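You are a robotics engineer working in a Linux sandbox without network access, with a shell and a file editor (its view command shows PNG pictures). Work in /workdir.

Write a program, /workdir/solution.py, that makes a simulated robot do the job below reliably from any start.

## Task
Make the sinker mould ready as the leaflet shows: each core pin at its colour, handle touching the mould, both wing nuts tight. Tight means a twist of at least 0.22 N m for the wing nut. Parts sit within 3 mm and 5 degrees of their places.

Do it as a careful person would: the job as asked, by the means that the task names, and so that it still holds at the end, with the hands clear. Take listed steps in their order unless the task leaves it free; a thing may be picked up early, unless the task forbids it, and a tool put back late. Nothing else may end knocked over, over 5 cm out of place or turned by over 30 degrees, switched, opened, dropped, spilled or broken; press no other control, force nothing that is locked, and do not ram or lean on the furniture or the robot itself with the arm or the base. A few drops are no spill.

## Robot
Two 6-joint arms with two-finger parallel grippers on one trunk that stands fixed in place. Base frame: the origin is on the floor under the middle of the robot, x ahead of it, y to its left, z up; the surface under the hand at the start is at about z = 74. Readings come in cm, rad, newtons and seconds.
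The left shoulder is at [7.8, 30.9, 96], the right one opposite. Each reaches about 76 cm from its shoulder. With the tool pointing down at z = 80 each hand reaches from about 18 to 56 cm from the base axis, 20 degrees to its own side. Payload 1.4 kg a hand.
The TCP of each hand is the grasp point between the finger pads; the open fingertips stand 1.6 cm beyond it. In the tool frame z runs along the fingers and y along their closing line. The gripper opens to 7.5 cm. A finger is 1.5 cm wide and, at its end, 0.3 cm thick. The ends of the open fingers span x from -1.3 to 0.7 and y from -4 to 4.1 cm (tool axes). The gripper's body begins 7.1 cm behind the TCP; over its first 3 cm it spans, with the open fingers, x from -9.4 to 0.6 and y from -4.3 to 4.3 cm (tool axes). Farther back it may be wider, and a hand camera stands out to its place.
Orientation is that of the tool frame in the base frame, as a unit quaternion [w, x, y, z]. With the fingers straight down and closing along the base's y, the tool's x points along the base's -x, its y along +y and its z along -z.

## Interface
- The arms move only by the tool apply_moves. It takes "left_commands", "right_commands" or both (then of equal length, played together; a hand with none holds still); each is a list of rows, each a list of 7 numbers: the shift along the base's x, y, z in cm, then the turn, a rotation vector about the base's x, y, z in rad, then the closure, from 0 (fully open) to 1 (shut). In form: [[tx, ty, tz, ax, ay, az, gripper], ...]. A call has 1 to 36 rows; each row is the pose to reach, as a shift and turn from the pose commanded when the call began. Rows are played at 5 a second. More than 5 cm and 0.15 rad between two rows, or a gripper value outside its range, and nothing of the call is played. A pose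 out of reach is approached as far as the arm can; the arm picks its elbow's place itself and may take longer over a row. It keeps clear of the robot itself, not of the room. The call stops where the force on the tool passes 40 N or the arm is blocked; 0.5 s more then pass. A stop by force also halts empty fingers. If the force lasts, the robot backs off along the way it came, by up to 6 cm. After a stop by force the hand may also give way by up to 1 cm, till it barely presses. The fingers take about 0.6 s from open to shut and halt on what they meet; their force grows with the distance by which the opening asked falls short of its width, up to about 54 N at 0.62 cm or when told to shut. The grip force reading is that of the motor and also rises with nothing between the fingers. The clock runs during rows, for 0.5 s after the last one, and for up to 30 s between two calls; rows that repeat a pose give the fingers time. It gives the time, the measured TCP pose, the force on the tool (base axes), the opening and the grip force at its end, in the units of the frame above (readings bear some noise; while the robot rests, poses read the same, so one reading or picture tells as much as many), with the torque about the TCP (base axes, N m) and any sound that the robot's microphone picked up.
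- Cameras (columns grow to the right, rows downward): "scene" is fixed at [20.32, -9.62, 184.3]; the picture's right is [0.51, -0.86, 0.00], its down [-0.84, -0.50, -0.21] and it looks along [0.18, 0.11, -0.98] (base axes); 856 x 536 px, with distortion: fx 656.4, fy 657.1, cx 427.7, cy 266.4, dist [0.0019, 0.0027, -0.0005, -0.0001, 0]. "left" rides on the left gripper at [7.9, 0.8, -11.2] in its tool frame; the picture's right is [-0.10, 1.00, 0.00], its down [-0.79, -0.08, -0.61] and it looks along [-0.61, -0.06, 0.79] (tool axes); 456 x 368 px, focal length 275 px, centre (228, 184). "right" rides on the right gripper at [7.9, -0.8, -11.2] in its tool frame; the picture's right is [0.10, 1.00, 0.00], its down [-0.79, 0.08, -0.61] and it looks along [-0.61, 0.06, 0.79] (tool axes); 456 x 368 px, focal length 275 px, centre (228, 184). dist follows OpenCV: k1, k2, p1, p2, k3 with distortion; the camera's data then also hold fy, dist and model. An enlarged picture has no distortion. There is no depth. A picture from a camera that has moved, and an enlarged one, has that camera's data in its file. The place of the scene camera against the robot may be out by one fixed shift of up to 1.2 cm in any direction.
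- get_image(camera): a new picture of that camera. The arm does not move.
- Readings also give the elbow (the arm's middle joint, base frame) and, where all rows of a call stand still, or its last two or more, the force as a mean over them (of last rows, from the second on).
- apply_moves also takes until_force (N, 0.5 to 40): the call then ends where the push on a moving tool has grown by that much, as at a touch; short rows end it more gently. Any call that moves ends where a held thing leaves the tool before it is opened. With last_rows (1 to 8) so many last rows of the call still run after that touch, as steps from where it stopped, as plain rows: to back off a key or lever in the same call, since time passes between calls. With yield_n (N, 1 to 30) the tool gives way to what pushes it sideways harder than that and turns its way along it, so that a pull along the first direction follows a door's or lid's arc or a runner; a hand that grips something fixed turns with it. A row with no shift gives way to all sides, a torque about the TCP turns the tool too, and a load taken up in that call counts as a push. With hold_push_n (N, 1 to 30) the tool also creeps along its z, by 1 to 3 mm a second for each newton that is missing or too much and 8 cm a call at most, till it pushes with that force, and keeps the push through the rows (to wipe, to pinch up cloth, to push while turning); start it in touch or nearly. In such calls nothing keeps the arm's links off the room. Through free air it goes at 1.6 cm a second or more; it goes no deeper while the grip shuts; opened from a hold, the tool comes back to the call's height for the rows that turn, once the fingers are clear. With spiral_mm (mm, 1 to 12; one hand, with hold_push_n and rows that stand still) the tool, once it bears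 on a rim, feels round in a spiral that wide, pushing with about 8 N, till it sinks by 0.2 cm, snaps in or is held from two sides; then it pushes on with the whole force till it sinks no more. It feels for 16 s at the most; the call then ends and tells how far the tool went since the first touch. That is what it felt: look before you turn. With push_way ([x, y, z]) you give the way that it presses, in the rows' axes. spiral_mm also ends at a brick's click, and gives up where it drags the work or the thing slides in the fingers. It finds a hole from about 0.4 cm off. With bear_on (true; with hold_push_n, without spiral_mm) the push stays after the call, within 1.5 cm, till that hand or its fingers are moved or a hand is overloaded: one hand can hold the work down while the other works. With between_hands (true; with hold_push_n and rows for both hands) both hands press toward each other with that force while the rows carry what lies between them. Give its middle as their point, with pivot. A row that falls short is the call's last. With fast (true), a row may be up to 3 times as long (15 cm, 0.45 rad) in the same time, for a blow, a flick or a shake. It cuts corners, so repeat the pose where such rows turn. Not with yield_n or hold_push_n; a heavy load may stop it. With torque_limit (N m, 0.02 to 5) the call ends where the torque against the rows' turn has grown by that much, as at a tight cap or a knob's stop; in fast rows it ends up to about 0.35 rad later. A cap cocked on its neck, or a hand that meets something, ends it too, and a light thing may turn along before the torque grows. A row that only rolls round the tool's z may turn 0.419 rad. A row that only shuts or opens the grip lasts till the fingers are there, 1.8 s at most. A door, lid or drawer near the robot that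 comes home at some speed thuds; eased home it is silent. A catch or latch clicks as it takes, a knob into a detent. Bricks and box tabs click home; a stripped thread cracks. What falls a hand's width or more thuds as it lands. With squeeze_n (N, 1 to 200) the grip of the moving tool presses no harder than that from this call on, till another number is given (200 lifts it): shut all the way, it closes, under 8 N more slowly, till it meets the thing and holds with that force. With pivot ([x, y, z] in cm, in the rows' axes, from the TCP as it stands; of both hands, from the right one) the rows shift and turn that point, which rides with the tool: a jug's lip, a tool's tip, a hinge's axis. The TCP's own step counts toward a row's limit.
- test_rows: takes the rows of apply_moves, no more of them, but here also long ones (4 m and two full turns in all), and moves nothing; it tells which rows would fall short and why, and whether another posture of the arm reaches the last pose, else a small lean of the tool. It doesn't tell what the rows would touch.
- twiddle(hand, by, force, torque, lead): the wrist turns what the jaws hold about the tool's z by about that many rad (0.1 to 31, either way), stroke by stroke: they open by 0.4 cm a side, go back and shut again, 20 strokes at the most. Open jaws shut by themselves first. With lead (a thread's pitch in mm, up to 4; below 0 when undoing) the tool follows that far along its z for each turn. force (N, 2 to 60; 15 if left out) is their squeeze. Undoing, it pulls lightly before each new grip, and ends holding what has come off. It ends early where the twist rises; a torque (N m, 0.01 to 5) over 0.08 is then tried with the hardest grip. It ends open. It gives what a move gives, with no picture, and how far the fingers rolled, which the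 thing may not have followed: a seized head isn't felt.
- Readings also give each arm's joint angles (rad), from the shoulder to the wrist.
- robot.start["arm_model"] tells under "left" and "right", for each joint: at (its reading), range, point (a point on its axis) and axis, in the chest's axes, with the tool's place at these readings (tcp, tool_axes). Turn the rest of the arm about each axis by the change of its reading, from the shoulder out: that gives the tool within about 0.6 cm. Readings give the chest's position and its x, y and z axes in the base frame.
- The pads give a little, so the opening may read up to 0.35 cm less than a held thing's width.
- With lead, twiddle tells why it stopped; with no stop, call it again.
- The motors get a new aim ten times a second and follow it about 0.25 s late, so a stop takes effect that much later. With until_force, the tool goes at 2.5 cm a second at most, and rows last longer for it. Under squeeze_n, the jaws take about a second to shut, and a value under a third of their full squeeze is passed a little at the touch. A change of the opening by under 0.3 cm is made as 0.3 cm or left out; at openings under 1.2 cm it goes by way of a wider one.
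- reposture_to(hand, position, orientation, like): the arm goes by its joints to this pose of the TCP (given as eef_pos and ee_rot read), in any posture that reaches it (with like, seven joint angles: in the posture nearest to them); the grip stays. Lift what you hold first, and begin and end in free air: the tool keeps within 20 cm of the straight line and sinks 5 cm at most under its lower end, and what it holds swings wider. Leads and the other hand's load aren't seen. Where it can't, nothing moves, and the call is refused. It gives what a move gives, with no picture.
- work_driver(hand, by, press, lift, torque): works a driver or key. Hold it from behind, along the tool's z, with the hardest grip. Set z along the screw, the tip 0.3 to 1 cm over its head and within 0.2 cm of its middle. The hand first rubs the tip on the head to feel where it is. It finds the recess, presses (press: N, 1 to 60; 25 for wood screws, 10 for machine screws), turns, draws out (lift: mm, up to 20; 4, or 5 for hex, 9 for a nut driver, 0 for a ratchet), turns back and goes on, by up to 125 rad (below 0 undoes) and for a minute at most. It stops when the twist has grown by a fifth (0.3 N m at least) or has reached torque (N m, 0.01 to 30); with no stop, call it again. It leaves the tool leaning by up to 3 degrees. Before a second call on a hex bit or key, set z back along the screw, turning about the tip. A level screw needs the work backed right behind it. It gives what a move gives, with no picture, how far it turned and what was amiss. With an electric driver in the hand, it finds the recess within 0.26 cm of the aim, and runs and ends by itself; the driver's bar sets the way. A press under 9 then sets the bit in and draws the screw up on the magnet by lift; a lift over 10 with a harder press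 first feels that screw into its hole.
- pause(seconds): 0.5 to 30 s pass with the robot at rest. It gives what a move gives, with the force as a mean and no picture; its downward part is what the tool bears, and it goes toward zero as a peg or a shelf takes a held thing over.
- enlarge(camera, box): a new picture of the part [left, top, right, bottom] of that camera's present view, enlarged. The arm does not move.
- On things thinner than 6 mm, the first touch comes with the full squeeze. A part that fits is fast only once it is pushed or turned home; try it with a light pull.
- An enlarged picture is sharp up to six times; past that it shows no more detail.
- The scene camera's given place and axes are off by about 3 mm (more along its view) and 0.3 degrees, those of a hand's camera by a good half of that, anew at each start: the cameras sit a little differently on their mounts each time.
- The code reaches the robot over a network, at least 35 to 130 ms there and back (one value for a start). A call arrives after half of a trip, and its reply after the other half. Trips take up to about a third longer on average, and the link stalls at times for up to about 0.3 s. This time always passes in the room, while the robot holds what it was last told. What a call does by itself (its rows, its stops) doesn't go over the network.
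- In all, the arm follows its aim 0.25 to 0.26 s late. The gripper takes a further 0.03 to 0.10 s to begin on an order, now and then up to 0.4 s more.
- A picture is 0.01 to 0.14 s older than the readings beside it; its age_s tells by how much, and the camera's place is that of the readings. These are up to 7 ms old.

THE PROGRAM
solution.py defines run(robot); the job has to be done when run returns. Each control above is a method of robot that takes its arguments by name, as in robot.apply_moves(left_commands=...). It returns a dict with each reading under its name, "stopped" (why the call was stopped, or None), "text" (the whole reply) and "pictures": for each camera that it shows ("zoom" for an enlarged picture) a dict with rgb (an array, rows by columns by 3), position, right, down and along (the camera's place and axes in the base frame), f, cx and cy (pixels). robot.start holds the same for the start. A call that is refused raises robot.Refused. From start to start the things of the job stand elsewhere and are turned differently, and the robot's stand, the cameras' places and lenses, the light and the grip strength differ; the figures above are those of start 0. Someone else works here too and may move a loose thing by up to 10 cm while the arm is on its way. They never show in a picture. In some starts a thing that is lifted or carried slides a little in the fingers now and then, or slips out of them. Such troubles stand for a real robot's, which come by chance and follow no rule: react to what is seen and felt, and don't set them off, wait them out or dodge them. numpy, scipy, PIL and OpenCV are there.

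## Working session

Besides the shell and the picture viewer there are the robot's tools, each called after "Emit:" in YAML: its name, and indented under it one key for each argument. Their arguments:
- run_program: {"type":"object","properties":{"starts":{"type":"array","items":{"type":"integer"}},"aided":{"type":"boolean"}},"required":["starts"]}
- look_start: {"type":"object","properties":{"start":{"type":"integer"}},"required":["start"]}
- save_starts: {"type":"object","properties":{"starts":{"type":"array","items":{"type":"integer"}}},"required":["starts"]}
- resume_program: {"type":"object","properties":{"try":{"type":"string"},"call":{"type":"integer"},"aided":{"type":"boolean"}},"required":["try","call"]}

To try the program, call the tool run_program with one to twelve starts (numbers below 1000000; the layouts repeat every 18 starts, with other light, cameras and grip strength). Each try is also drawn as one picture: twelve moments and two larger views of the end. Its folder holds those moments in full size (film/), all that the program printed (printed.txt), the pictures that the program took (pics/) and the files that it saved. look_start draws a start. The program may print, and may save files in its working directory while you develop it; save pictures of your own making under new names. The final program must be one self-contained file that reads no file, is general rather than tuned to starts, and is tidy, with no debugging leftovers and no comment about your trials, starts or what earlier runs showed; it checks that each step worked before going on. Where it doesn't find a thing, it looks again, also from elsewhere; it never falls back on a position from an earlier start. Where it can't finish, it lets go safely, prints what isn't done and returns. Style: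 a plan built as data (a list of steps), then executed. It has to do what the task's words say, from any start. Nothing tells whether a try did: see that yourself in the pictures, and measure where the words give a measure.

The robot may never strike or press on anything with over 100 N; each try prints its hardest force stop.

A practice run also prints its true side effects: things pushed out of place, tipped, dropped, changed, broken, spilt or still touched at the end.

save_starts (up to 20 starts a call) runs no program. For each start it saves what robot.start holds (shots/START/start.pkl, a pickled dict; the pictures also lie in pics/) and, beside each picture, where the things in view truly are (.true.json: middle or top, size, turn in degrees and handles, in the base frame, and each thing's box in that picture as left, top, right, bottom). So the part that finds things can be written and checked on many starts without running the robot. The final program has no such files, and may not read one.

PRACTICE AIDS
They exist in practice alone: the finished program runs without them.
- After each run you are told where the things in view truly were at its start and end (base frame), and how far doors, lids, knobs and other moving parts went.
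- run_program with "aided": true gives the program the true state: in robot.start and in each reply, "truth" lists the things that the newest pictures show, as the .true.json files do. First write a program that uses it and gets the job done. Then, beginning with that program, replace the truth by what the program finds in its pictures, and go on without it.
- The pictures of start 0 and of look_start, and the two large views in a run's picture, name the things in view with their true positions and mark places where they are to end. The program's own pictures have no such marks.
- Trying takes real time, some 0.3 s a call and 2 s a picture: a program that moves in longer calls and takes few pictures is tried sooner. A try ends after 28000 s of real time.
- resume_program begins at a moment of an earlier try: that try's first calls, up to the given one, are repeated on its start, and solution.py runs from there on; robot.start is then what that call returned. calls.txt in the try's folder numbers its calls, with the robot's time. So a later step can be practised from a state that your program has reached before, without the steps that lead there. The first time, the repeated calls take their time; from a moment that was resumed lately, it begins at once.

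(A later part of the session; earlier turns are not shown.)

Emit:
run_program:
  starts: [612,613,614,615,616,617,618,619,620,621,622,623]

```text
start 612: the program ran to its end; ended at 1989 s after 1513 calls; force stops 0; side effects: none; picture: runs/074_start612/film.png
truly, at the start (base frame, cm): sinker mould middle [46.7, -4.0, 77.1], turned -92.0 degrees; blue core pin middle [48.0, 27.7, 76.8], turned -90.0 degrees; yellow core pin middle [48.0, 34.9, 76.8], turned -90.0 degrees; red core pin middle [47.9, 16.9, 76.8], turned -90.0 degrees; blue core pin middle [48.0, 24.1, 76.8], turned -90.0 degrees; yellow core pin middle [47.9, 20.5, 76.8], turned -90.0 degrees; brass dowel middle [56.5, 29.9, 76.6], turned 90.0 degrees; brass dowel middle [41.0, 37.7, 76.6], turned 139.0 degrees; mould top middle [52.0, -36.5, 76.9], turned -98.0 degrees; thick washer middle [44.4, -25.3, 76.1], turned 82.0 degrees; thick washer middle [43.7, -30.3, 76.1], turned 82.0 degrees; wing nut middle [37.1, -37.2, 74.8], turned 77.0 degrees; wing nut middle [43.2, -47.1, 76.2], turned 52.0 degrees; clamp board middle [47.5, -35.9, 75.2], turned -98.0 degrees; pin board middle [49.3, 25.9, 75.5], turned -90.0 degrees
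truly, at the end (base frame, cm): sinker mould middle [44.4, -3.7, 77.1], turned -93.0 degrees; blue core pin middle [45.1, -8.3, 77.0], turned -93.0 degrees; red core pin middle [45.2, -5.3, 77.0], turned -93.0 degrees; yellow core pin middle [44.9, -11.3, 77.0], turned -93.0 degrees; red core pin middle [45.5, 0.7, 77.0], turned -93.0 degrees; blue core pin middle [45.7, 3.7, 77.0], turned -93.0 degrees; yellow core pin middle [45.4, -2.3, 77.0], turned -93.0 degrees; brass dowel middle [47.6, -13.7, 76.8], turned 46.0 degrees; mould top middle [46.6, -3.9, 77.7], turned -93.0 degrees; thick washer middle [46.4, 7.5, 78.6], turned 117.0 degrees; thick washer middle [45.3, -15.2, 78.6], turned 102.0 degrees; wing nut middle [45.3, -15.2, 79.8], turned 161.0 degrees; wing nut middle [46.5, 7.6, 79.8], turned 14.0 degrees; clamp board middle [47.5, -35.9, 75.2], turned -98.0 degrees; pin board middle [49.3, 25.9, 75.5], turned -90.0 degrees
right nut tight: the nut is not on its stud
The mould is ready.

start 613: the program ran to its end; ended at 2275 s after 1615 calls; force stops 0; side effects: none; picture: runs/074_start613/film.png
truly, at the start (base frame, cm): sinker mould middle [48.6, 6.0, 77.1], turned -89.0 degrees; blue core pin middle [50.8, 36.5, 76.8], turned -84.0 degrees; red core pin middle [50.4, 40.1, 76.8], turned -84.0 degrees; yellow core pin middle [50.1, 43.7, 76.8], turned -84.0 degrees; red core pin middle [51.9, 25.8, 76.8], turned -84.0 degrees; blue core pin middle [51.2, 32.9, 76.8], turned -84.0 degrees; yellow core pin middle [51.5, 29.4, 76.8], turned -84.0 degrees; brass dowel middle [59.0, 39.6, 76.6], turned 96.0 degrees; brass dowel middle [45.7, 52.2, 75.4], turned 143.0 degrees; mould top middle [58.4, -25.6, 76.9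], turned -95.0 degrees; thick washer middle [50.3, -14.9, 76.1], turned 85.0 degrees; thick washer middle [49.8, -19.8, 76.1], turned 85.0 degrees; wing nut middle [36.2, -24.3, 75.0], turned -13.0 degrees; wing nut middle [46.3, -40.6, 74.8], turned -8.0 degrees; clamp board middle [53.9, -25.2, 75.2], turned -95.0 degrees; pin board middle [52.3, 34.9, 75.5], turned -84.0 degrees
truly, at the end (base frame, cm): sinker mould middle [46.7, 5.9, 77.1], turned -90.0 degrees; blue core pin middle [47.6, 13.4, 77.0], turned -90.0 degrees; red core pin middle [47.6, 4.4, 77.0], turned -90.0 degrees; yellow core pin middle [47.6, 7.4, 77.0], turned -90.0 degrees; red core pin middle [47.6, 10.4, 77.0], turned -90.0 degrees; blue core pin middle [47.6, 1.4, 77.0], turned -90.0 degrees; yellow core pin middle [47.7, -1.6, 77.0], turned -90.0 degrees; brass dowel middle [50.5, -3.8, 76.8], turned 57.0 degrees; mould top middle [48.8, 6.0, 77.7], turned -90.0 degrees; thick washer middle [48.1, 17.3, 78.6], turned 105.0 degrees; thick washer middle [48.2, -5.5, 78.6], turned 76.0 degrees; wing nut middle [48.1, 17.3, 79.8], turned 7.0 degrees; wing nut middle [48.3, -5.5, 79.8], turned 134.0 degrees; pin board middle [52.3, 34.9, 75.5], turned -84.0 degrees; clamp board middle [53.9, -25.2, 75.2], turned -95.0 degrees
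The mould is ready.

start 614: the program ran to its end; ended at 2340 s after 1737 calls; force stops 0; side effects: none; picture: runs/074_start614/film.png
truly, at the start (base frame, cm): sinker mould middle [49.4, -6.0, 77.1], turned -94.0 degrees; blue core pin middle [50.8, 29.3, 76.8], turned -89.0 degrees; red core pin middle [50.7, 32.9, 76.8], turned -89.0 degrees; yellow core pin middle [50.7, 36.5, 76.8], turned -89.0 degrees; red core pin middle [51.0, 18.5, 76.8], turned -89.0 degrees; blue core pin middle [50.9, 25.7, 76.8], turned -89.0 degrees; yellow core pin middle [51.0, 22.1, 76.8], turned -89.0 degrees; brass dowel middle [59.3, 31.6, 76.6], turned 91.0 degrees; brass dowel middle [37.8, 8.3, 75.4], turned -82.0 degrees; mould top middle [53.6, -36.1, 76.9], turned -79.0 degrees; thick washer middle [42.8, -28.0, 76.1], turned 101.0 degrees; thick washer middle [43.8, -32.9, 76.1], turned 101.0 degrees; wing nut middle [45.1, -39.8, 76.2], turned -79.0 degrees; wing nut middle [41.7, -49.1, 75.3], turned 164.0 degrees; clamp board middle [49.2, -37.0, 75.2], turned -79.0 degrees; pin board middle [52.1, 27.5, 75.5], turned -89.0 degrees
truly, at the end (base frame, cm): sinker mould middle [49.0, -5.8, 77.1], turned -91.0 degrees; blue core pin middle [49.7, -10.3, 77.0], turned -90.0 degrees; red core pin middle [49.8, -7.3, 77.0], turned -90.0 degrees; yellow core pin middle [49.7, -13.3, 77.0], turned -90.0 degrees; red core pin middle [49.8, -1.3, 77.0], turned -90.0 degrees; blue core pin middle [49.9, 1.7, 77.0], turned -91.0 degrees; yellow core pin middle [49.8, -4.3, 77.0], turned -91.0 degrees; brass dowel middle [52.5, -15.6, 76.8], turned 56.0 degrees; brass dowel middle [52.7, 4.0, 76.8], turned -26.0 degrees; mould top middle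 [51.0, -5.8, 77.7], turned -91.0 degrees; thick washer middle [50.5, 5.6, 78.6], turned 148.0 degrees; thick washer middle [50.3, -17.2, 78.6], turned 164.0 degrees; wing nut middle [50.6, 5.6, 79.8], turned 11.0 degrees; wing nut middle [50.3, -17.2, 79.8], turned -180.0 degrees; clamp board middle [49.1, -37.0, 75.2], turned -79.0 degrees; pin board middle [52.1, 27.5, 75.5], turned -89.0 degrees
sliding the mould: the fingers missed their hold
sliding the mould: it is not where it was
right nut on its stud: the nut is not where it was
The mould is ready.

start 615: the program ran to its end; ended at 1872 s after 1456 calls; force stops 0; side effects: none; picture: runs/074_start615/film.png
truly, at the start (base frame, cm): sinker mould middle [44.0, -5.6, 77.1], turned -92.0 degrees; blue core pin middle [47.9, 30.2, 76.8], turned -95.0 degrees; red core pin middle [48.3, 33.8, 76.8], turned -95.0 degrees; yellow core pin middle [48.6, 37.4, 76.8], turned -95.0 degrees; red core pin middle [46.9, 19.5, 76.8], turned -95.0 degrees; blue core pin middle [47.6, 26.6, 76.8], turned -95.0 degrees; yellow core pin middle [47.3, 23.0, 76.8], turned -95.0 degrees; brass dowel middle [56.6, 31.6, 76.6], turned 85.0 degrees; brass dowel middle [60.7, 5.6, 75.4], turned 153.0 degrees; mould top middle [58.2, -38.5, 76.9], turned -99.0 degrees; thick washer middle [50.9, -27.2, 76.1], turned 81.0 degrees; thick washer middle [50.1, -32.1, 76.1], turned 81.0 degrees; wing nut middle [36.3, -36.3, 75.0], turned -153.0 degrees; wing nut middle [45.7, -51.4, 75.3], turned 81.0 degrees; pin board middle [49.1, 28.3, 75.5], turned -95.0 degrees; clamp board middle [53.7, -37.8, 75.2], turned -99.0 degrees
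truly, at the end (base frame, cm): sinker mould middle [44.0, -5.7, 77.1], turned -92.0 degrees; blue core pin middle [45.3, 1.8, 77.0], turned -93.0 degrees; red core pin middle [44.9, -7.2, 77.0], turned -92.0 degrees; yellow core pin middle [44.6, -13.2, 77.0], turned -92.0 degrees; red core pin middle [45.1, -1.2, 77.0], turned -93.0 degrees; blue core pin middle [44.7, -10.2, 77.0], turned -92.0 degrees; yellow core pin middle [45.0, -4.2, 77.0], turned -93.0 degrees; brass dowel middle [48.2, 4.0, 76.8], turned 74.0 degrees; brass dowel middle [47.3, -15.6, 76.8], turned 121.0 degrees; mould top middle [46.2, -5.8, 77.7], turned -92.0 degrees; thick washer middle [45.1, -17.2, 78.6], turned 59.0 degrees; thick washer middle [46.0, 5.6, 78.6], turned 120.0 degrees; wing nut middle [45.1, -17.1, 79.8], turned 179.0 degrees; wing nut middle [46.0, 5.7, 79.8], turned -176.0 degrees; clamp board middle [53.7, -37.8, 75.2], turned -99.0 degrees; pin board middle [49.1, 28.3, 75.5], turned -95.0 degrees
The mould is ready.

start 616: the program ran to its end; ended at 1926 s after 1395 calls; force stops 0; side effects: none; picture: runs/074_start616/film.png
truly, at the start (base frame, cm): sinker mould middle [44.4, -5.5, 77.1], turned -99.0 degrees; blue core pin middle [46.9, 25.6, 76.8], turned -87.0 degrees; red core pin middle [46.7, 29.2, 76.8], turned -87.0 degrees; yellow core pin middle [46.5, 32.8, 76.8], turned -87.0 degrees; red core pin middle [47.5, 14.8, 76.8], turned -87.0 degrees; blue core pin middle [47.1, 22.0, 76.8], turned -87.0 degrees; yellow core pin middle [47.3, 18.4, 76.8], turned -87.0 degrees; brass dowel middle [55.3, 28.3, 76.6], turned 93.0 degrees; brass dowel middle [40.8, 12.1, 76.6], turned -24.0 degrees; mould top middle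 [57.9, -39.8, 76.9], turned -93.0 degrees; thick washer middle [49.5, -29.2, 76.1], turned 87.0 degrees; thick washer middle [49.2, -34.2, 76.1], turned 87.0 degrees; wing nut middle [39.5, -38.7, 75.0], turned 76.0 degrees; wing nut middle [50.1, -49.3, 76.2], turned 41.0 degrees; clamp board middle [53.4, -39.5, 75.2], turned -93.0 degrees; pin board middle [48.3, 23.9, 75.5], turned -87.0 degrees
truly, at the end (base frame, cm): sinker mould middle [44.4, -5.5, 77.1], turned -99.0 degrees; blue core pin middle [44.6, -10.0, 77.0], turned -99.0 degrees; red core pin middle [45.0, -7.1, 77.0], turned -99.0 degrees; yellow core pin middle [44.1, -13.0, 77.0], turned -99.0 degrees; red core pin middle [45.9, -1.1, 77.0], turned -99.0 degrees; blue core pin middle [46.4, 1.8, 77.0], turned -99.0 degrees; yellow core pin middle [45.5, -4.1, 77.0], turned -99.0 degrees; brass dowel middle [49.5, 3.7, 76.8], turned 91.0 degrees; brass dowel middle [46.5, -15.7, 76.8], turned -17.0 degrees; mould top middle [46.4, -5.8, 77.7], turned -99.0 degrees; thick washer middle [47.5, 5.5, 78.6], turned 111.0 degrees; thick washer middle [44.1, -17.0, 78.6], turned 125.0 degrees; wing nut middle [44.1, -17.0, 79.8], turned 169.0 degrees; wing nut middle [47.5, 5.6, 79.8], turned 1.0 degrees; clamp board middle [53.4, -39.5, 75.2], turned -93.0 degrees; pin board middle [48.3, 23.9, 75.5], turned -87.0 degrees
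The mould is ready.

start 617: the program ran to its end; ended at 1959 s after 1433 calls; force stops 0; side effects: none; picture: runs/074_start617/film.png
truly, at the start (base frame, cm): sinker mould middle [46.5, -5.7, 77.1], turned -93.0 degrees; blue core pin middle [45.8, 29.0, 76.8], turned -88.0 degrees; red core pin middle [45.7, 32.6, 76.8], turned -88.0 degrees; yellow core pin middle [45.6, 36.2, 76.8], turned -88.0 degrees; red core pin middle [46.2, 18.2, 76.8], turned -88.0 degrees; blue core pin middle [45.9, 25.4, 76.8], turned -88.0 degrees; yellow core pin middle [46.1, 21.8, 76.8], turned -88.0 degrees; brass dowel middle [54.2, 31.5, 76.6], turned 92.0 degrees; brass dowel middle [38.2, 35.5, 76.6], turned -79.0 degrees; mould top middle [54.7, -35.9, 76.9], turned -90.0 degrees; thick washer middle [45.8, -25.9, 76.1], turned 90.0 degrees; thick washer middle [45.8, -30.9, 76.1], turned 90.0 degrees; wing nut middle [39.8, -38.6, 75.0], turned 47.0 degrees; wing nut middle [37.4, -47.9, 75.0], turned -33.0 degrees; pin board middle [47.2, 27.2, 75.5], turned -88.0 degrees; clamp board middle [50.2, -35.9, 75.2], turned -90.0 degrees
truly, at the end (base frame, cm): sinker mould middle [44.5, -5.4, 77.1], turned -91.0 degrees; blue core pin middle [45.5, 2.1, 77.0], turned -91.0 degrees; red core pin middle [45.3, -6.9, 77.0], turned -91.0 degrees; yellow core pin middle [45.2, -12.9, 77.0], turned -91.0 degrees; red core pin middle [45.5, -0.9, 77.0], turned -91.0 degrees; blue core pin middle [45.3, -9.9, 77.0], turned -91.0 degrees; yellow core pin middle [45.4, -3.9, 77.0], turned -91.0 degrees; brass dowel middle [48.4, 4.3, 76.8], turned 100.0 degrees; brass dowel middle [48.0, -15.2, 76.8], turned -125.0 degrees; mould top middle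 [46.6, -5.4, 77.7], turned -91.0 degrees; thick washer middle [45.7, -16.8, 78.6], turned 104.0 degrees; thick washer middle [46.2, 5.9, 78.6], turned 135.0 degrees; wing nut middle [45.7, -16.8, 79.8], turned 4.0 degrees; wing nut middle [46.2, 6.0, 79.8], turned 13.0 degrees; clamp board middle [50.2, -35.9, 75.2], turned -90.0 degrees; pin board middle [47.2, 27.2, 75.5], turned -88.0 degrees
The mould is ready.

start 618: the program ran to its end; ended at 2252 s after 1583 calls; force stops 0; side effects: none; picture: runs/074_start618/film.png
truly, at the start (base frame, cm): sinker mould middle [52.8, 0.0, 77.1], turned -89.0 degrees; blue core pin middle [55.4, 32.2, 76.8], turned -86.0 degrees; red core pin middle [55.1, 35.8, 76.8], turned -86.0 degrees; yellow core pin middle [54.9, 39.4, 76.8], turned -86.0 degrees; red core pin middle [56.0, 21.4, 76.8], turned -86.0 degrees; blue core pin middle [55.6, 28.6, 76.8], turned -86.0 degrees; yellow core pin middle [55.8, 25.0, 76.8], turned -86.0 degrees; brass dowel middle [63.7, 34.9, 76.6], turned 94.0 degrees; brass dowel middle [45.0, 42.7, 75.4], turned 4.0 degrees; mould top middle [59.7, -32.2, 76.9], turned -82.0 degrees; thick washer middle [49.4, -23.5, 76.1], turned 98.0 degrees; thick washer middle [50.1, -28.5, 76.1], turned 98.0 degrees; wing nut middle [44.8, -33.5, 75.0], turned 52.0 degrees; wing nut middle [53.9, -38.4, 76.2], turned 130.0 degrees; pin board middle [56.8, 30.5, 75.5], turned -86.0 degrees
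truly, at the end (base frame, cm): sinker mould middle [51.2, -0.3, 77.1], turned -87.0 degrees; yellow core pin middle [52.5, -7.7, 77.0], turned -87.0 degrees; blue core pin middle [52.3, -4.8, 77.0], turned -87.0 degrees; brass dowel middle [55.5, -9.9, 76.8], turned 60.0 degrees; mould top middle [53.3, -0.2, 77.7], turned -87.0 degrees; thick washer middle [53.3, -11.7, 78.6], turned 77.0 degrees; wing nut middle [53.3, -11.6, 79.8], turned 10.0 degrees; clamp board middle [55.2, -32.8, 75.2], turned -82.0 degrees
The mould is ready.

start 619: the program ran to its end; ended at 1988 s after 1461 calls; force stops 0; side effects: none; picture: runs/074_start619/film.png
truly, at the start (base frame, cm): sinker mould middle [49.8, -0.6, 77.1], turned -83.0 degrees; blue core pin middle [57.3, 35.4, 76.8], turned -94.0 degrees; red core pin middle [57.5, 38.9, 76.8], turned -94.0 degrees; yellow core pin middle [57.8, 42.5, 76.8], turned -94.0 degrees; red core pin middle [56.5, 24.6, 76.8], turned -94.0 degrees; blue core pin middle [57.0, 31.8, 76.8], turned -94.0 degrees; yellow core pin middle [56.8, 28.2, 76.8], turned -94.0 degrees; brass dowel middle [65.9, 37.0, 76.6], turned 86.0 degrees; brass dowel middle [62.4, 45.1, 76.6], turned -152.0 degrees; mould top middle [61.6, -33.2, 76.9], turned -86.0 degrees; thick washer middle [51.9, -23.9, 76.1], turned 94.0 degrees; thick washer middle [52.3, -28.9, 76.1], turned 94.0 degrees; wing nut middle [42.9, -33.9, 75.0], turned -44.0 degrees; wing nut middle [51.7, -41.3, 76.2], turned 143.0 degrees; pin board middle [58.5, 33.5, 75.5], turned -94.0 degrees; clamp board middle [57.1, -33.6, 75.2], turned -86.0 degrees
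truly, at the end (base frame, cm): sinker mould middle [47.6, -0.3, 77.1], turned -85.0 degrees; blue core pin middle [48.8, -4.8, 77.0], turned -85.0 degrees; red core pin middle [48.1, 4.2, 77.0], turned -85.0 degrees; yellow core pin middle [49.1, -7.8, 77.0], turned -85.0 degrees; red core pin middle [48.6, -1.8, 77.0], turned -85.0 degrees; blue core pin middle [47.9, 7.2, 77.0], turned -85.0 degrees; yellow core pin middle [48.4, 1.2, 77.0], turned -85.0 degrees; brass dowel middle [52.1, -9.8, 76.8], turned 38.0 degrees; brass dowel middle [50.5, 9.7, 76.8], turned 151.0 degrees; mould top middle [49.8, -0.2, 77.7], turned -85.0 degrees; thick washer middle [50.0, -11.6, 78.6], turned 95.0 degrees; thick washer middle [48.1, 11.1, 78.6], turned 140.0 degrees; wing nut middle [50.0, -11.6, 79.8], turned -42.0 degrees; wing nut middle [48.1, 11.2, 79.8], turned -165.0 degrees; clamp board middle [57.1, -33.5, 75.2], turned -86.0 degrees; pin board middle [58.5, 33.4, 75.5], turned -94.0 degrees
The mould is ready.

start 620: the program ran to its end; ended at 2658 s after 1863 calls; force stops 1, the hardest at 40 N; side effects: none; picture: runs/074_start620/film.png
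truly, at the start (base frame, cm): sinker mould middle [54.5, 4.5, 77.1], turned -93.0 degrees; blue core pin middle [53.5, 39.1, 76.8], turned -88.0 degrees; red core pin middle [53.4, 42.7, 76.8], turned -88.0 degrees; yellow core pin middle [53.3, 46.3, 76.8], turned -88.0 degrees; red core pin middle [53.8, 28.3, 76.8], turned -88.0 degrees; blue core pin middle [53.6, 35.5, 76.8], turned -88.0 degrees; yellow core pin middle [53.7, 31.9, 76.8], turned -88.0 degrees; brass dowel middle [61.9, 41.6, 76.6], turned 92.0 degrees; brass dowel middle [64.6, 9.2, 75.4], turned -52.0 degrees; mould top middle [56.1, -27.7, 76.9], turned -65.0 degrees; thick washer middle [43.7, -22.5, 76.1], turned 115.0 degrees; thick washer middle [45.9, -27.0, 76.1], turned 115.0 degrees; wing nut middle [47.5, -32.9, 76.2], turned -54.0 degrees; wing nut middle [52.3, -47.3, 74.8], turned -170.0 degrees; clamp board middle [52.1, -29.6, 75.2], turned -65.0 degrees; pin board middle [54.9, 37.4, 75.5], turned -88.0 degrees
truly, at the end (base frame, cm): sinker mould middle [52.3, 5.1, 77.1], turned -94.0 degrees; blue core pin middle [52.9, 0.5, 77.0], turned -94.0 degrees; red core pin middle [53.1, 3.5, 77.0], turned -94.0 degrees; yellow core pin middle [52.6, -2.5, 77.0], turned -94.0 degrees; red core pin middle [53.6, 9.4, 77.0], turned -94.0 degrees; blue core pin middle [53.8, 12.4, 77.0], turned -95.0 degrees; yellow core pin middle [53.3, 6.4, 77.0], turned -94.0 degrees; brass dowel middle [56.8, 14.5, 76.8], turned 74.0 degrees; brass dowel middle [55.3, -5.0, 76.8], turned -83.0 degrees; mould top middle [54.5, 4.8, 77.7], turned -94.0 degrees; thick washer middle [54.7, 16.3, 78.6], turned 161.0 degrees; thick washer middle [52.9, -6.4, 78.6], turned -140.0 degrees;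 wing nut middle [54.7, 16.3, 79.8], turned 26.0 degrees; wing nut middle [52.9, -6.4, 79.8], turned -53.0 degrees; pin board middle [54.9, 37.4, 75.5], turned -88.0 degrees; clamp board middle [52.1, -29.6, 75.2], turned -65.0 degrees
right nut on its stud: stopped in row 3 (left hand): the force on the tool passed its limit at 40 N (the readings are from after the stop); the commanded pose is now the measured one
right nut on its stud: the left arm fell short of its pose
right nut on its stud: stopped in row 18 (right hand): the arm was blocked (arm near the robot's body); the commanded pose is now the measured one
right nut on its stud: the fingers closed to 0.0 cm on the nut
right nut on its stud: the fingers closed to 0.0 cm on the nut
right nut on its stud: stopped in row 9 (right hand): the held thing left the tool; the commanded pose is now the measured one
The mould is ready.

start 621: the program ran to its end; ended at 2253 s after 1574 calls; force stops 0; side effects: none; picture: runs/074_start621/film.png
truly, at the start (base frame, cm): sinker mould middle [50.7, -3.3, 77.1], turned -88.0 degrees; blue core pin middle [52.1, 29.1, 76.8], turned -94.0 degrees; red core pin middle [52.3, 32.7, 76.8], turned -94.0 degrees; yellow core pin middle [52.6, 36.3, 76.8], turned -94.0 degrees; red core pin middle [51.4, 18.4, 76.8], turned -94.0 degrees; blue core pin middle [51.8, 25.5, 76.8], turned -94.0 degrees; yellow core pin middle [51.6, 21.9, 76.8], turned -94.0 degrees; brass dowel middle [60.7, 30.8, 76.6], turned 86.0 degrees; brass dowel middle [40.3, 14.3, 75.4], turned -152.0 degrees; mould top middle [54.9, -34.0, 76.9], turned -87.0 degrees; thick washer middle [45.4, -24.5, 76.1], turned 93.0 degrees; thick washer middle [45.7, -29.5,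 76.1], turned 93.0 degrees; wing nut middle [46.1, -36.5, 76.2], turned -87.0 degrees; wing nut middle [48.2, -55.2, 75.0], turned 15.0 degrees; clamp board middle [50.4, -34.2, 75.2], turned -87.0 degrees; pin board middle [53.3, 27.2, 75.5], turned -94.0 degrees
truly, at the end (base frame, cm): sinker mould middle [49.0, -3.4, 77.1], turned -86.0 degrees; blue core pin middle [50.2, -7.9, 77.0], turned -86.0 degrees; red core pin middle [50.0, -4.9, 77.0], turned -85.0 degrees; yellow core pin middle [50.4, -10.8, 77.0], turned -86.0 degrees; red core pin middle [49.5, 1.1, 77.0], turned -86.0 degrees; blue core pin middle [49.3, 4.1, 77.0], turned -86.0 degrees; yellow core pin middle [49.8, -1.9, 77.0], turned -86.0 degrees; brass dowel middle [53.4, -12.9, 76.8], turned 57.0 degrees; brass dowel middle [51.9, 6.6, 76.8], turned 173.0 degrees; mould top middle [51.1, -3.3, 77.7], turned -86.0 degrees; thick washer middle [49.6, 8.0, 78.6], turned 127.0 degrees; thick washer middle [51.2, -14.7, 78.6], turned 108.0 degrees; wing nut middle [51.3, -14.7, 79.8], turned -10.0 degrees; wing nut middle [49.7, 8.1, 79.8], turned 17.0 degrees; clamp board middle [50.4, -34.2, 75.2], turned -87.0 degrees; pin board middle [53.3, 27.2, 75.5], turned -94.0 degrees
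The mould is ready.

start 622: the program ran to its end; ended at 2065 s after 1575 calls; force stops 0; side effects: none; picture: runs/074_start622/film.png
truly, at the start (base frame, cm): sinker mould middle [49.2, -5.2, 77.1], turned -92.0 degrees; blue core pin middle [51.0, 27.3, 76.8], turned -79.0 degrees; red core pin middle [50.3, 30.8, 76.8], turned -79.0 degrees; yellow core pin middle [49.6, 34.3, 76.8], turned -79.0 degrees; red core pin middle [53.1, 16.7, 76.8], turned -79.0 degrees; blue core pin middle [51.7, 23.7, 76.8], turned -79.0 degrees; yellow core pin middle [52.4, 20.2, 76.8], turned -79.0 degrees; brass dowel middle [58.9, 31.1, 76.6], turned 101.0 degrees; brass dowel middle [48.4, 13.0, 76.6], turned 48.0 degrees; mould top middle [57.5, -36.0, 76.9], turned -94.0 degrees; thick washer middle [49.3, -25.4, 76.1], turned 86.0 degrees; thick washer middle [48.9, -30.4, 76.1], turned 86.0 degrees; wing nut middle [39.6, -35.8, 75.0], turned 131.0 degrees; wing nut middle [40.4, -53.5, 75.0], turned 77.0 degrees; pin board middle [52.6, 25.8, 75.5], turned -79.0 degrees; clamp board middle [53.0, -35.7, 75.2], turned -94.0 degrees
truly, at the end (base frame, cm): sinker mould middle [47.0, -4.8, 77.1], turned -93.0 degrees; blue core pin middle [47.7, -9.3, 77.0], turned -93.0 degrees; red core pin middle [47.8, -6.3, 77.0], turned -93.0 degrees; yellow core pin middle [47.6, -12.3, 77.0], turned -93.0 degrees; red core pin middle [48.1, -0.4, 77.0], turned -93.0 degrees; blue core pin middle [48.2, 2.6, 77.0], turned -93.0 degrees; yellow core pin middle [48.0, -3.3, 77.0], turned -93.0 degrees; brass dowel middle [50.3, -14.8, 76.8], turned 54.0 degrees; mould top middle [49.2, -4.9, 77.7], turned -93.0 degrees; thick washer middle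 [49.0, 6.5, 78.6], turned 118.0 degrees; thick washer middle [47.9, -16.3, 78.6], turned 117.0 degrees; wing nut middle [49.0, 6.5, 79.8], turned -171.0 degrees; wing nut middle [48.0, -16.2, 79.8], turned 162.0 degrees; clamp board middle [53.0, -35.7, 75.2], turned -94.0 degrees; pin board middle [52.6, 25.8, 75.5], turned -79.0 degrees
left nut on its stud: the nut is not where it was
The mould is ready.

start 623: the program ran to its end; ended at 2071 s after 1568 calls; force stops 0; side effects: none; picture: runs/074_start623/film.png
truly, at the start (base frame, cm): sinker mould middle [50.6, -4.8, 77.1], turned -85.0 degrees; blue core pin middle [51.8, 26.6, 76.8], turned -86.0 degrees; red core pin middle [51.5, 30.2, 76.8], turned -86.0 degrees; yellow core pin middle [51.3, 33.8, 76.8], turned -86.0 degrees; red core pin middle [52.6, 15.8, 76.8], turned -86.0 degrees; blue core pin middle [52.1, 23.0, 76.8], turned -86.0 degrees; yellow core pin middle [52.3, 19.4, 76.8], turned -86.0 degrees; brass dowel middle [60.1, 29.4, 76.6], turned 94.0 degrees; brass dowel middle [38.6, 21.6, 75.4], turned -25.0 degrees; mould top middle [52.7, -35.7, 76.9], turned -71.0 degrees; thick washer middle [40.9, -29.1, 76.1], turned 109.0 degrees; thick washer middle [42.5, -33.8, 76.1], turned 109.0 degrees; wing nut middle [38.9, -42.8, 75.0], turned 29.0 degrees; wing nut middle [45.4, -48.0, 76.2], turned -47.0 degrees; clamp board middle [48.4, -37.1, 75.2], turned -71.0 degrees; pin board middle [53.2, 24.9, 75.5], turned -86.0 degrees
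truly, at the end (base frame, cm): sinker mould middle [48.3, -5.0, 77.1], turned -86.0 degrees; blue core pin middle [49.5, -9.5, 77.0], turned -86.0 degrees; red core pin middle [49.3, -6.5, 77.0], turned -86.0 degrees; yellow core pin middle [49.7, -12.5, 77.0], turned -86.0 degrees; red core pin middle [48.9, -0.5, 77.0], turned -86.0 degrees; blue core pin middle [48.7, 2.5, 77.0], turned -86.0 degrees; yellow core pin middle [49.1, -3.5, 77.0], turned -86.0 degrees; brass dowel middle [52.6, -14.6, 76.8], turned 51.0 degrees; brass dowel middle [51.4, 5.0, 76.8], turned -53.0 degrees; mould top middle [50.4, -5.0, 77.7], turned -86.0 degrees; thick washer middle [50.5, -16.2, 78.6], turned 138.0 degrees; wing nut middle [50.5, -16.3, 79.8], turned 3.0 degrees; clamp board middle [48.0, -37.8, 75.2], turned -72.0 degrees; pin board middle [53.2, 24.9, 75.5], turned -86.0 degrees
The mould is ready.
```

```bash
cd /workdir/dev; cat fin.py; python fin.py 074 612 623; ls ../runs/074_start618 ../runs/074_start618/film; tail -12 ../runs/074_start618/calls.txt
```

```text
"fin.py run first last : the mould, rectified, in the last wide hand pictures of each try"
import glob,sys,os,json,cv2,numpy as np
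rows=[]
for n in range(int(sys.argv[2]),int(sys.argv[3])+1):
    d=f'/workdir/runs/{sys.argv[1]}_start{n}'
    P=sorted((f for f in glob.glob(d+'/pics/*.png') if 'zoom' not in f),key=lambda f:int(os.path.basename(f).split('_')[0]))
    def score(f):
        im=cv2.imread(f).astype(int);b,g,r=im[...,0],im[...,1],im[...,2]
        return min((b-r>50).sum(),((r-g>70)&(r-b>70)).sum(),((g-b>70)&(r-b>90)).sum())
    f=max(P[-8:],key=score);im=cv2.imread(f)
    cv2.putText(im,f'{n} {os.path.basename(f)}',(3,15),0,.5,(0,255,255),1);rows.append(im)
while len(rows)%4:rows.append(rows[0]*0)
cv2.imwrite('/tmp/m.png',np.vstack([np.hstack(rows[i:i+4]) for i in range(0,len(rows),4)]))
../runs/074_start618:
calls.txt
film
film.png
pics
printed.txt
solution.py

../runs/074_start618/film:
00_0s.png
01_61s.png
02_111s.png
03_229s.png
04_355s.png
05_546s.png
06_746s.png
07_925s.png
08_1141s.png
09_1567s.png
10_1928s.png
11_2252s.png
1572 2238.7 s enlarge
1573 2242.2 s apply_moves
1574 2242.3 s get_image
1575 2242.4 s enlarge
1576 2242.6 s enlarge
1577 2242.7 s enlarge
1578 2245.8 s apply_moves
1579 2245.9 s get_image
1580 2246.1 s enlarge
1581 2246.2 s enlarge
1582 2248.1 s apply_moves
1583 2252.3 s apply_moves
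```

View /workdir/runs/074_start618/film.png

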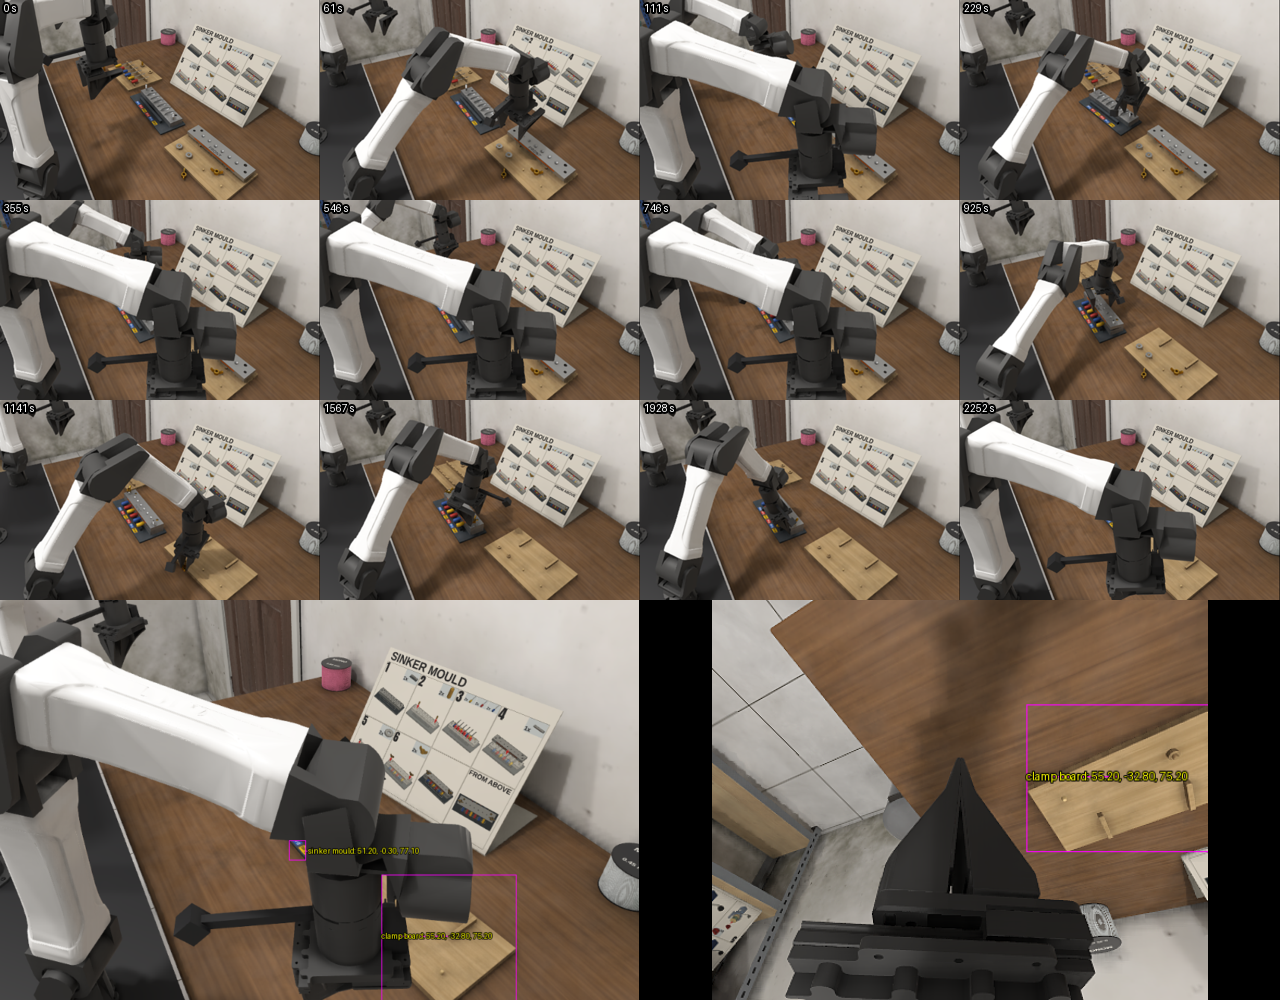

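View /tmp/m.png

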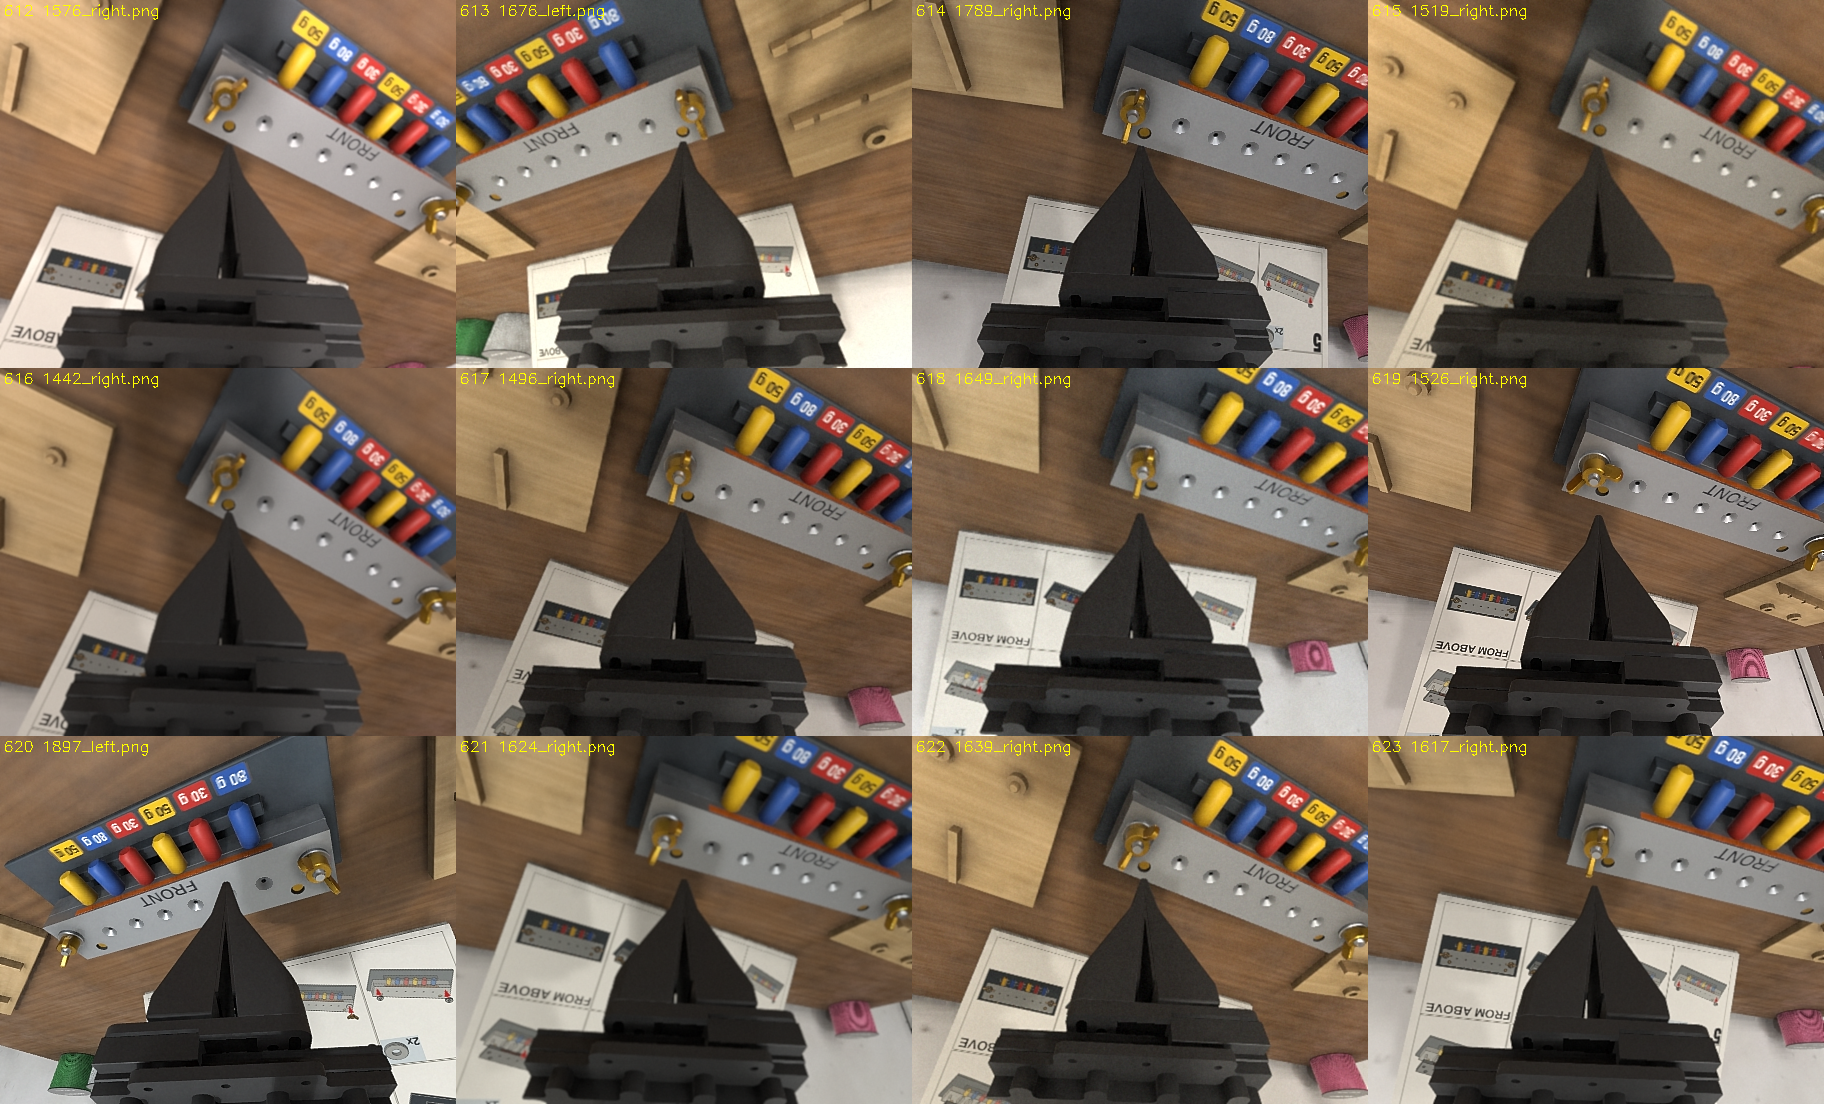

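```bash
cd /workdir/runs/074_start620; cat printed.txt; grep -n -v -E "s (apply_moves|enlarge|get_image)$" calls.txt | head -60; ls film; ls pics | wc -l
```

```text
right nut on its stud: stopped in row 3 (left hand): the force on the tool passed its limit at 40 N (the readings are from after the stop); the commanded pose is now the measured one
right nut on its stud: the left arm fell short of its pose
right nut on its stud: stopped in row 18 (right hand): the arm was blocked (arm near the robot's body); the commanded pose is now the measured one
right nut on its stud: the fingers closed to 0.0 cm on the nut
right nut on its stud: the fingers closed to 0.0 cm on the nut
right nut on its stud: stopped in row 9 (right hand): the held thing left the tool; the commanded pose is now the measured one
The mould is ready.
1:1 0.8 s reposture_to
3:3 4.2 s reposture_to
5:5 9.1 s reposture_to
43:43 74.2 s reposture_to
103:103 163.4 s reposture_to
121:121 193.8 s reposture_to
141:141 223.8 s reposture_to
145:145 231.7 s reposture_to
172:172 272.0 s reposture_to
176:176 280.2 s reposture_to
195:195 308.7 s reposture_to
244:244 370.9 s reposture_to
302:302 427.9 s reposture_to
342:342 470.0 s reposture_to
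390:390 516.8 s reposture_to
443:443 564.2 s reposture_to
491:491 613.5 s reposture_to
539:539 659.7 s reposture_to
597:597 715.7 s reposture_to
613:613 728.4 s reposture_to
636:636 766.3 s reposture_to
639:639 773.3 s reposture_to
676:676 843.2 s reposture_to
696:696 859.3 s reposture_to
757:757 925.8 s reposture_to
803:803 975.1 s reposture_to
811:811 984.3 s reposture_to
816:816 993.2 s reposture_to
859:859 1040.7 s reposture_to
893:893 1092.0 s reposture_to
933:933 1153.4 s reposture_to
937:937 1163.1 s reposture_to
954:954 1181.8 s reposture_to
961:961 1194.5 s reposture_to
965:965 1199.5 s reposture_to
971:971 1210.3 s reposture_to
983:983 1230.2 s reposture_to
990:990 1243.9 s reposture_to
1013:1013 1271.0 s reposture_to
1033:1033 1301.1 s reposture_to
1039:1039 1311.5 s reposture_to
1072:1072 1366.9 s reposture_to
1076:1076 1375.2 s reposture_to
1100:1100 1404.2 s reposture_to
1112:1112 1426.6 s reposture_to
1122:1122 1441.4 s reposture_to
1144:1144 1476.8 s reposture_to
1157:1157 1498.0 s reposture_to
1180:1180 1527.9 s reposture_to
1184:1184 1535.5 s reposture_to
1232:1232 1582.0 s reposture_to
1249:1249 1598.3 s reposture_to
1277:1277 1638.0 s reposture_to
1293:1293 1667.1 s reposture_to
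1306:1306 1692.1 s reposture_to
1318:1318 1716.1 s reposture_to
1330:1330 1739.9 s reposture_to
1341:1341 1762.8 s reposture_to
1354:1354 1788.0 s reposture_to
1366:1366 1812.2 s reposture_to
00_0s.png
01_60s.png
02_142s.png
03_226s.png
04_357s.png
05_689s.png
06_858s.png
07_1181s.png
08_1458s.png
09_1795s.png
10_2453s.png
11_2658s.png
1492
```

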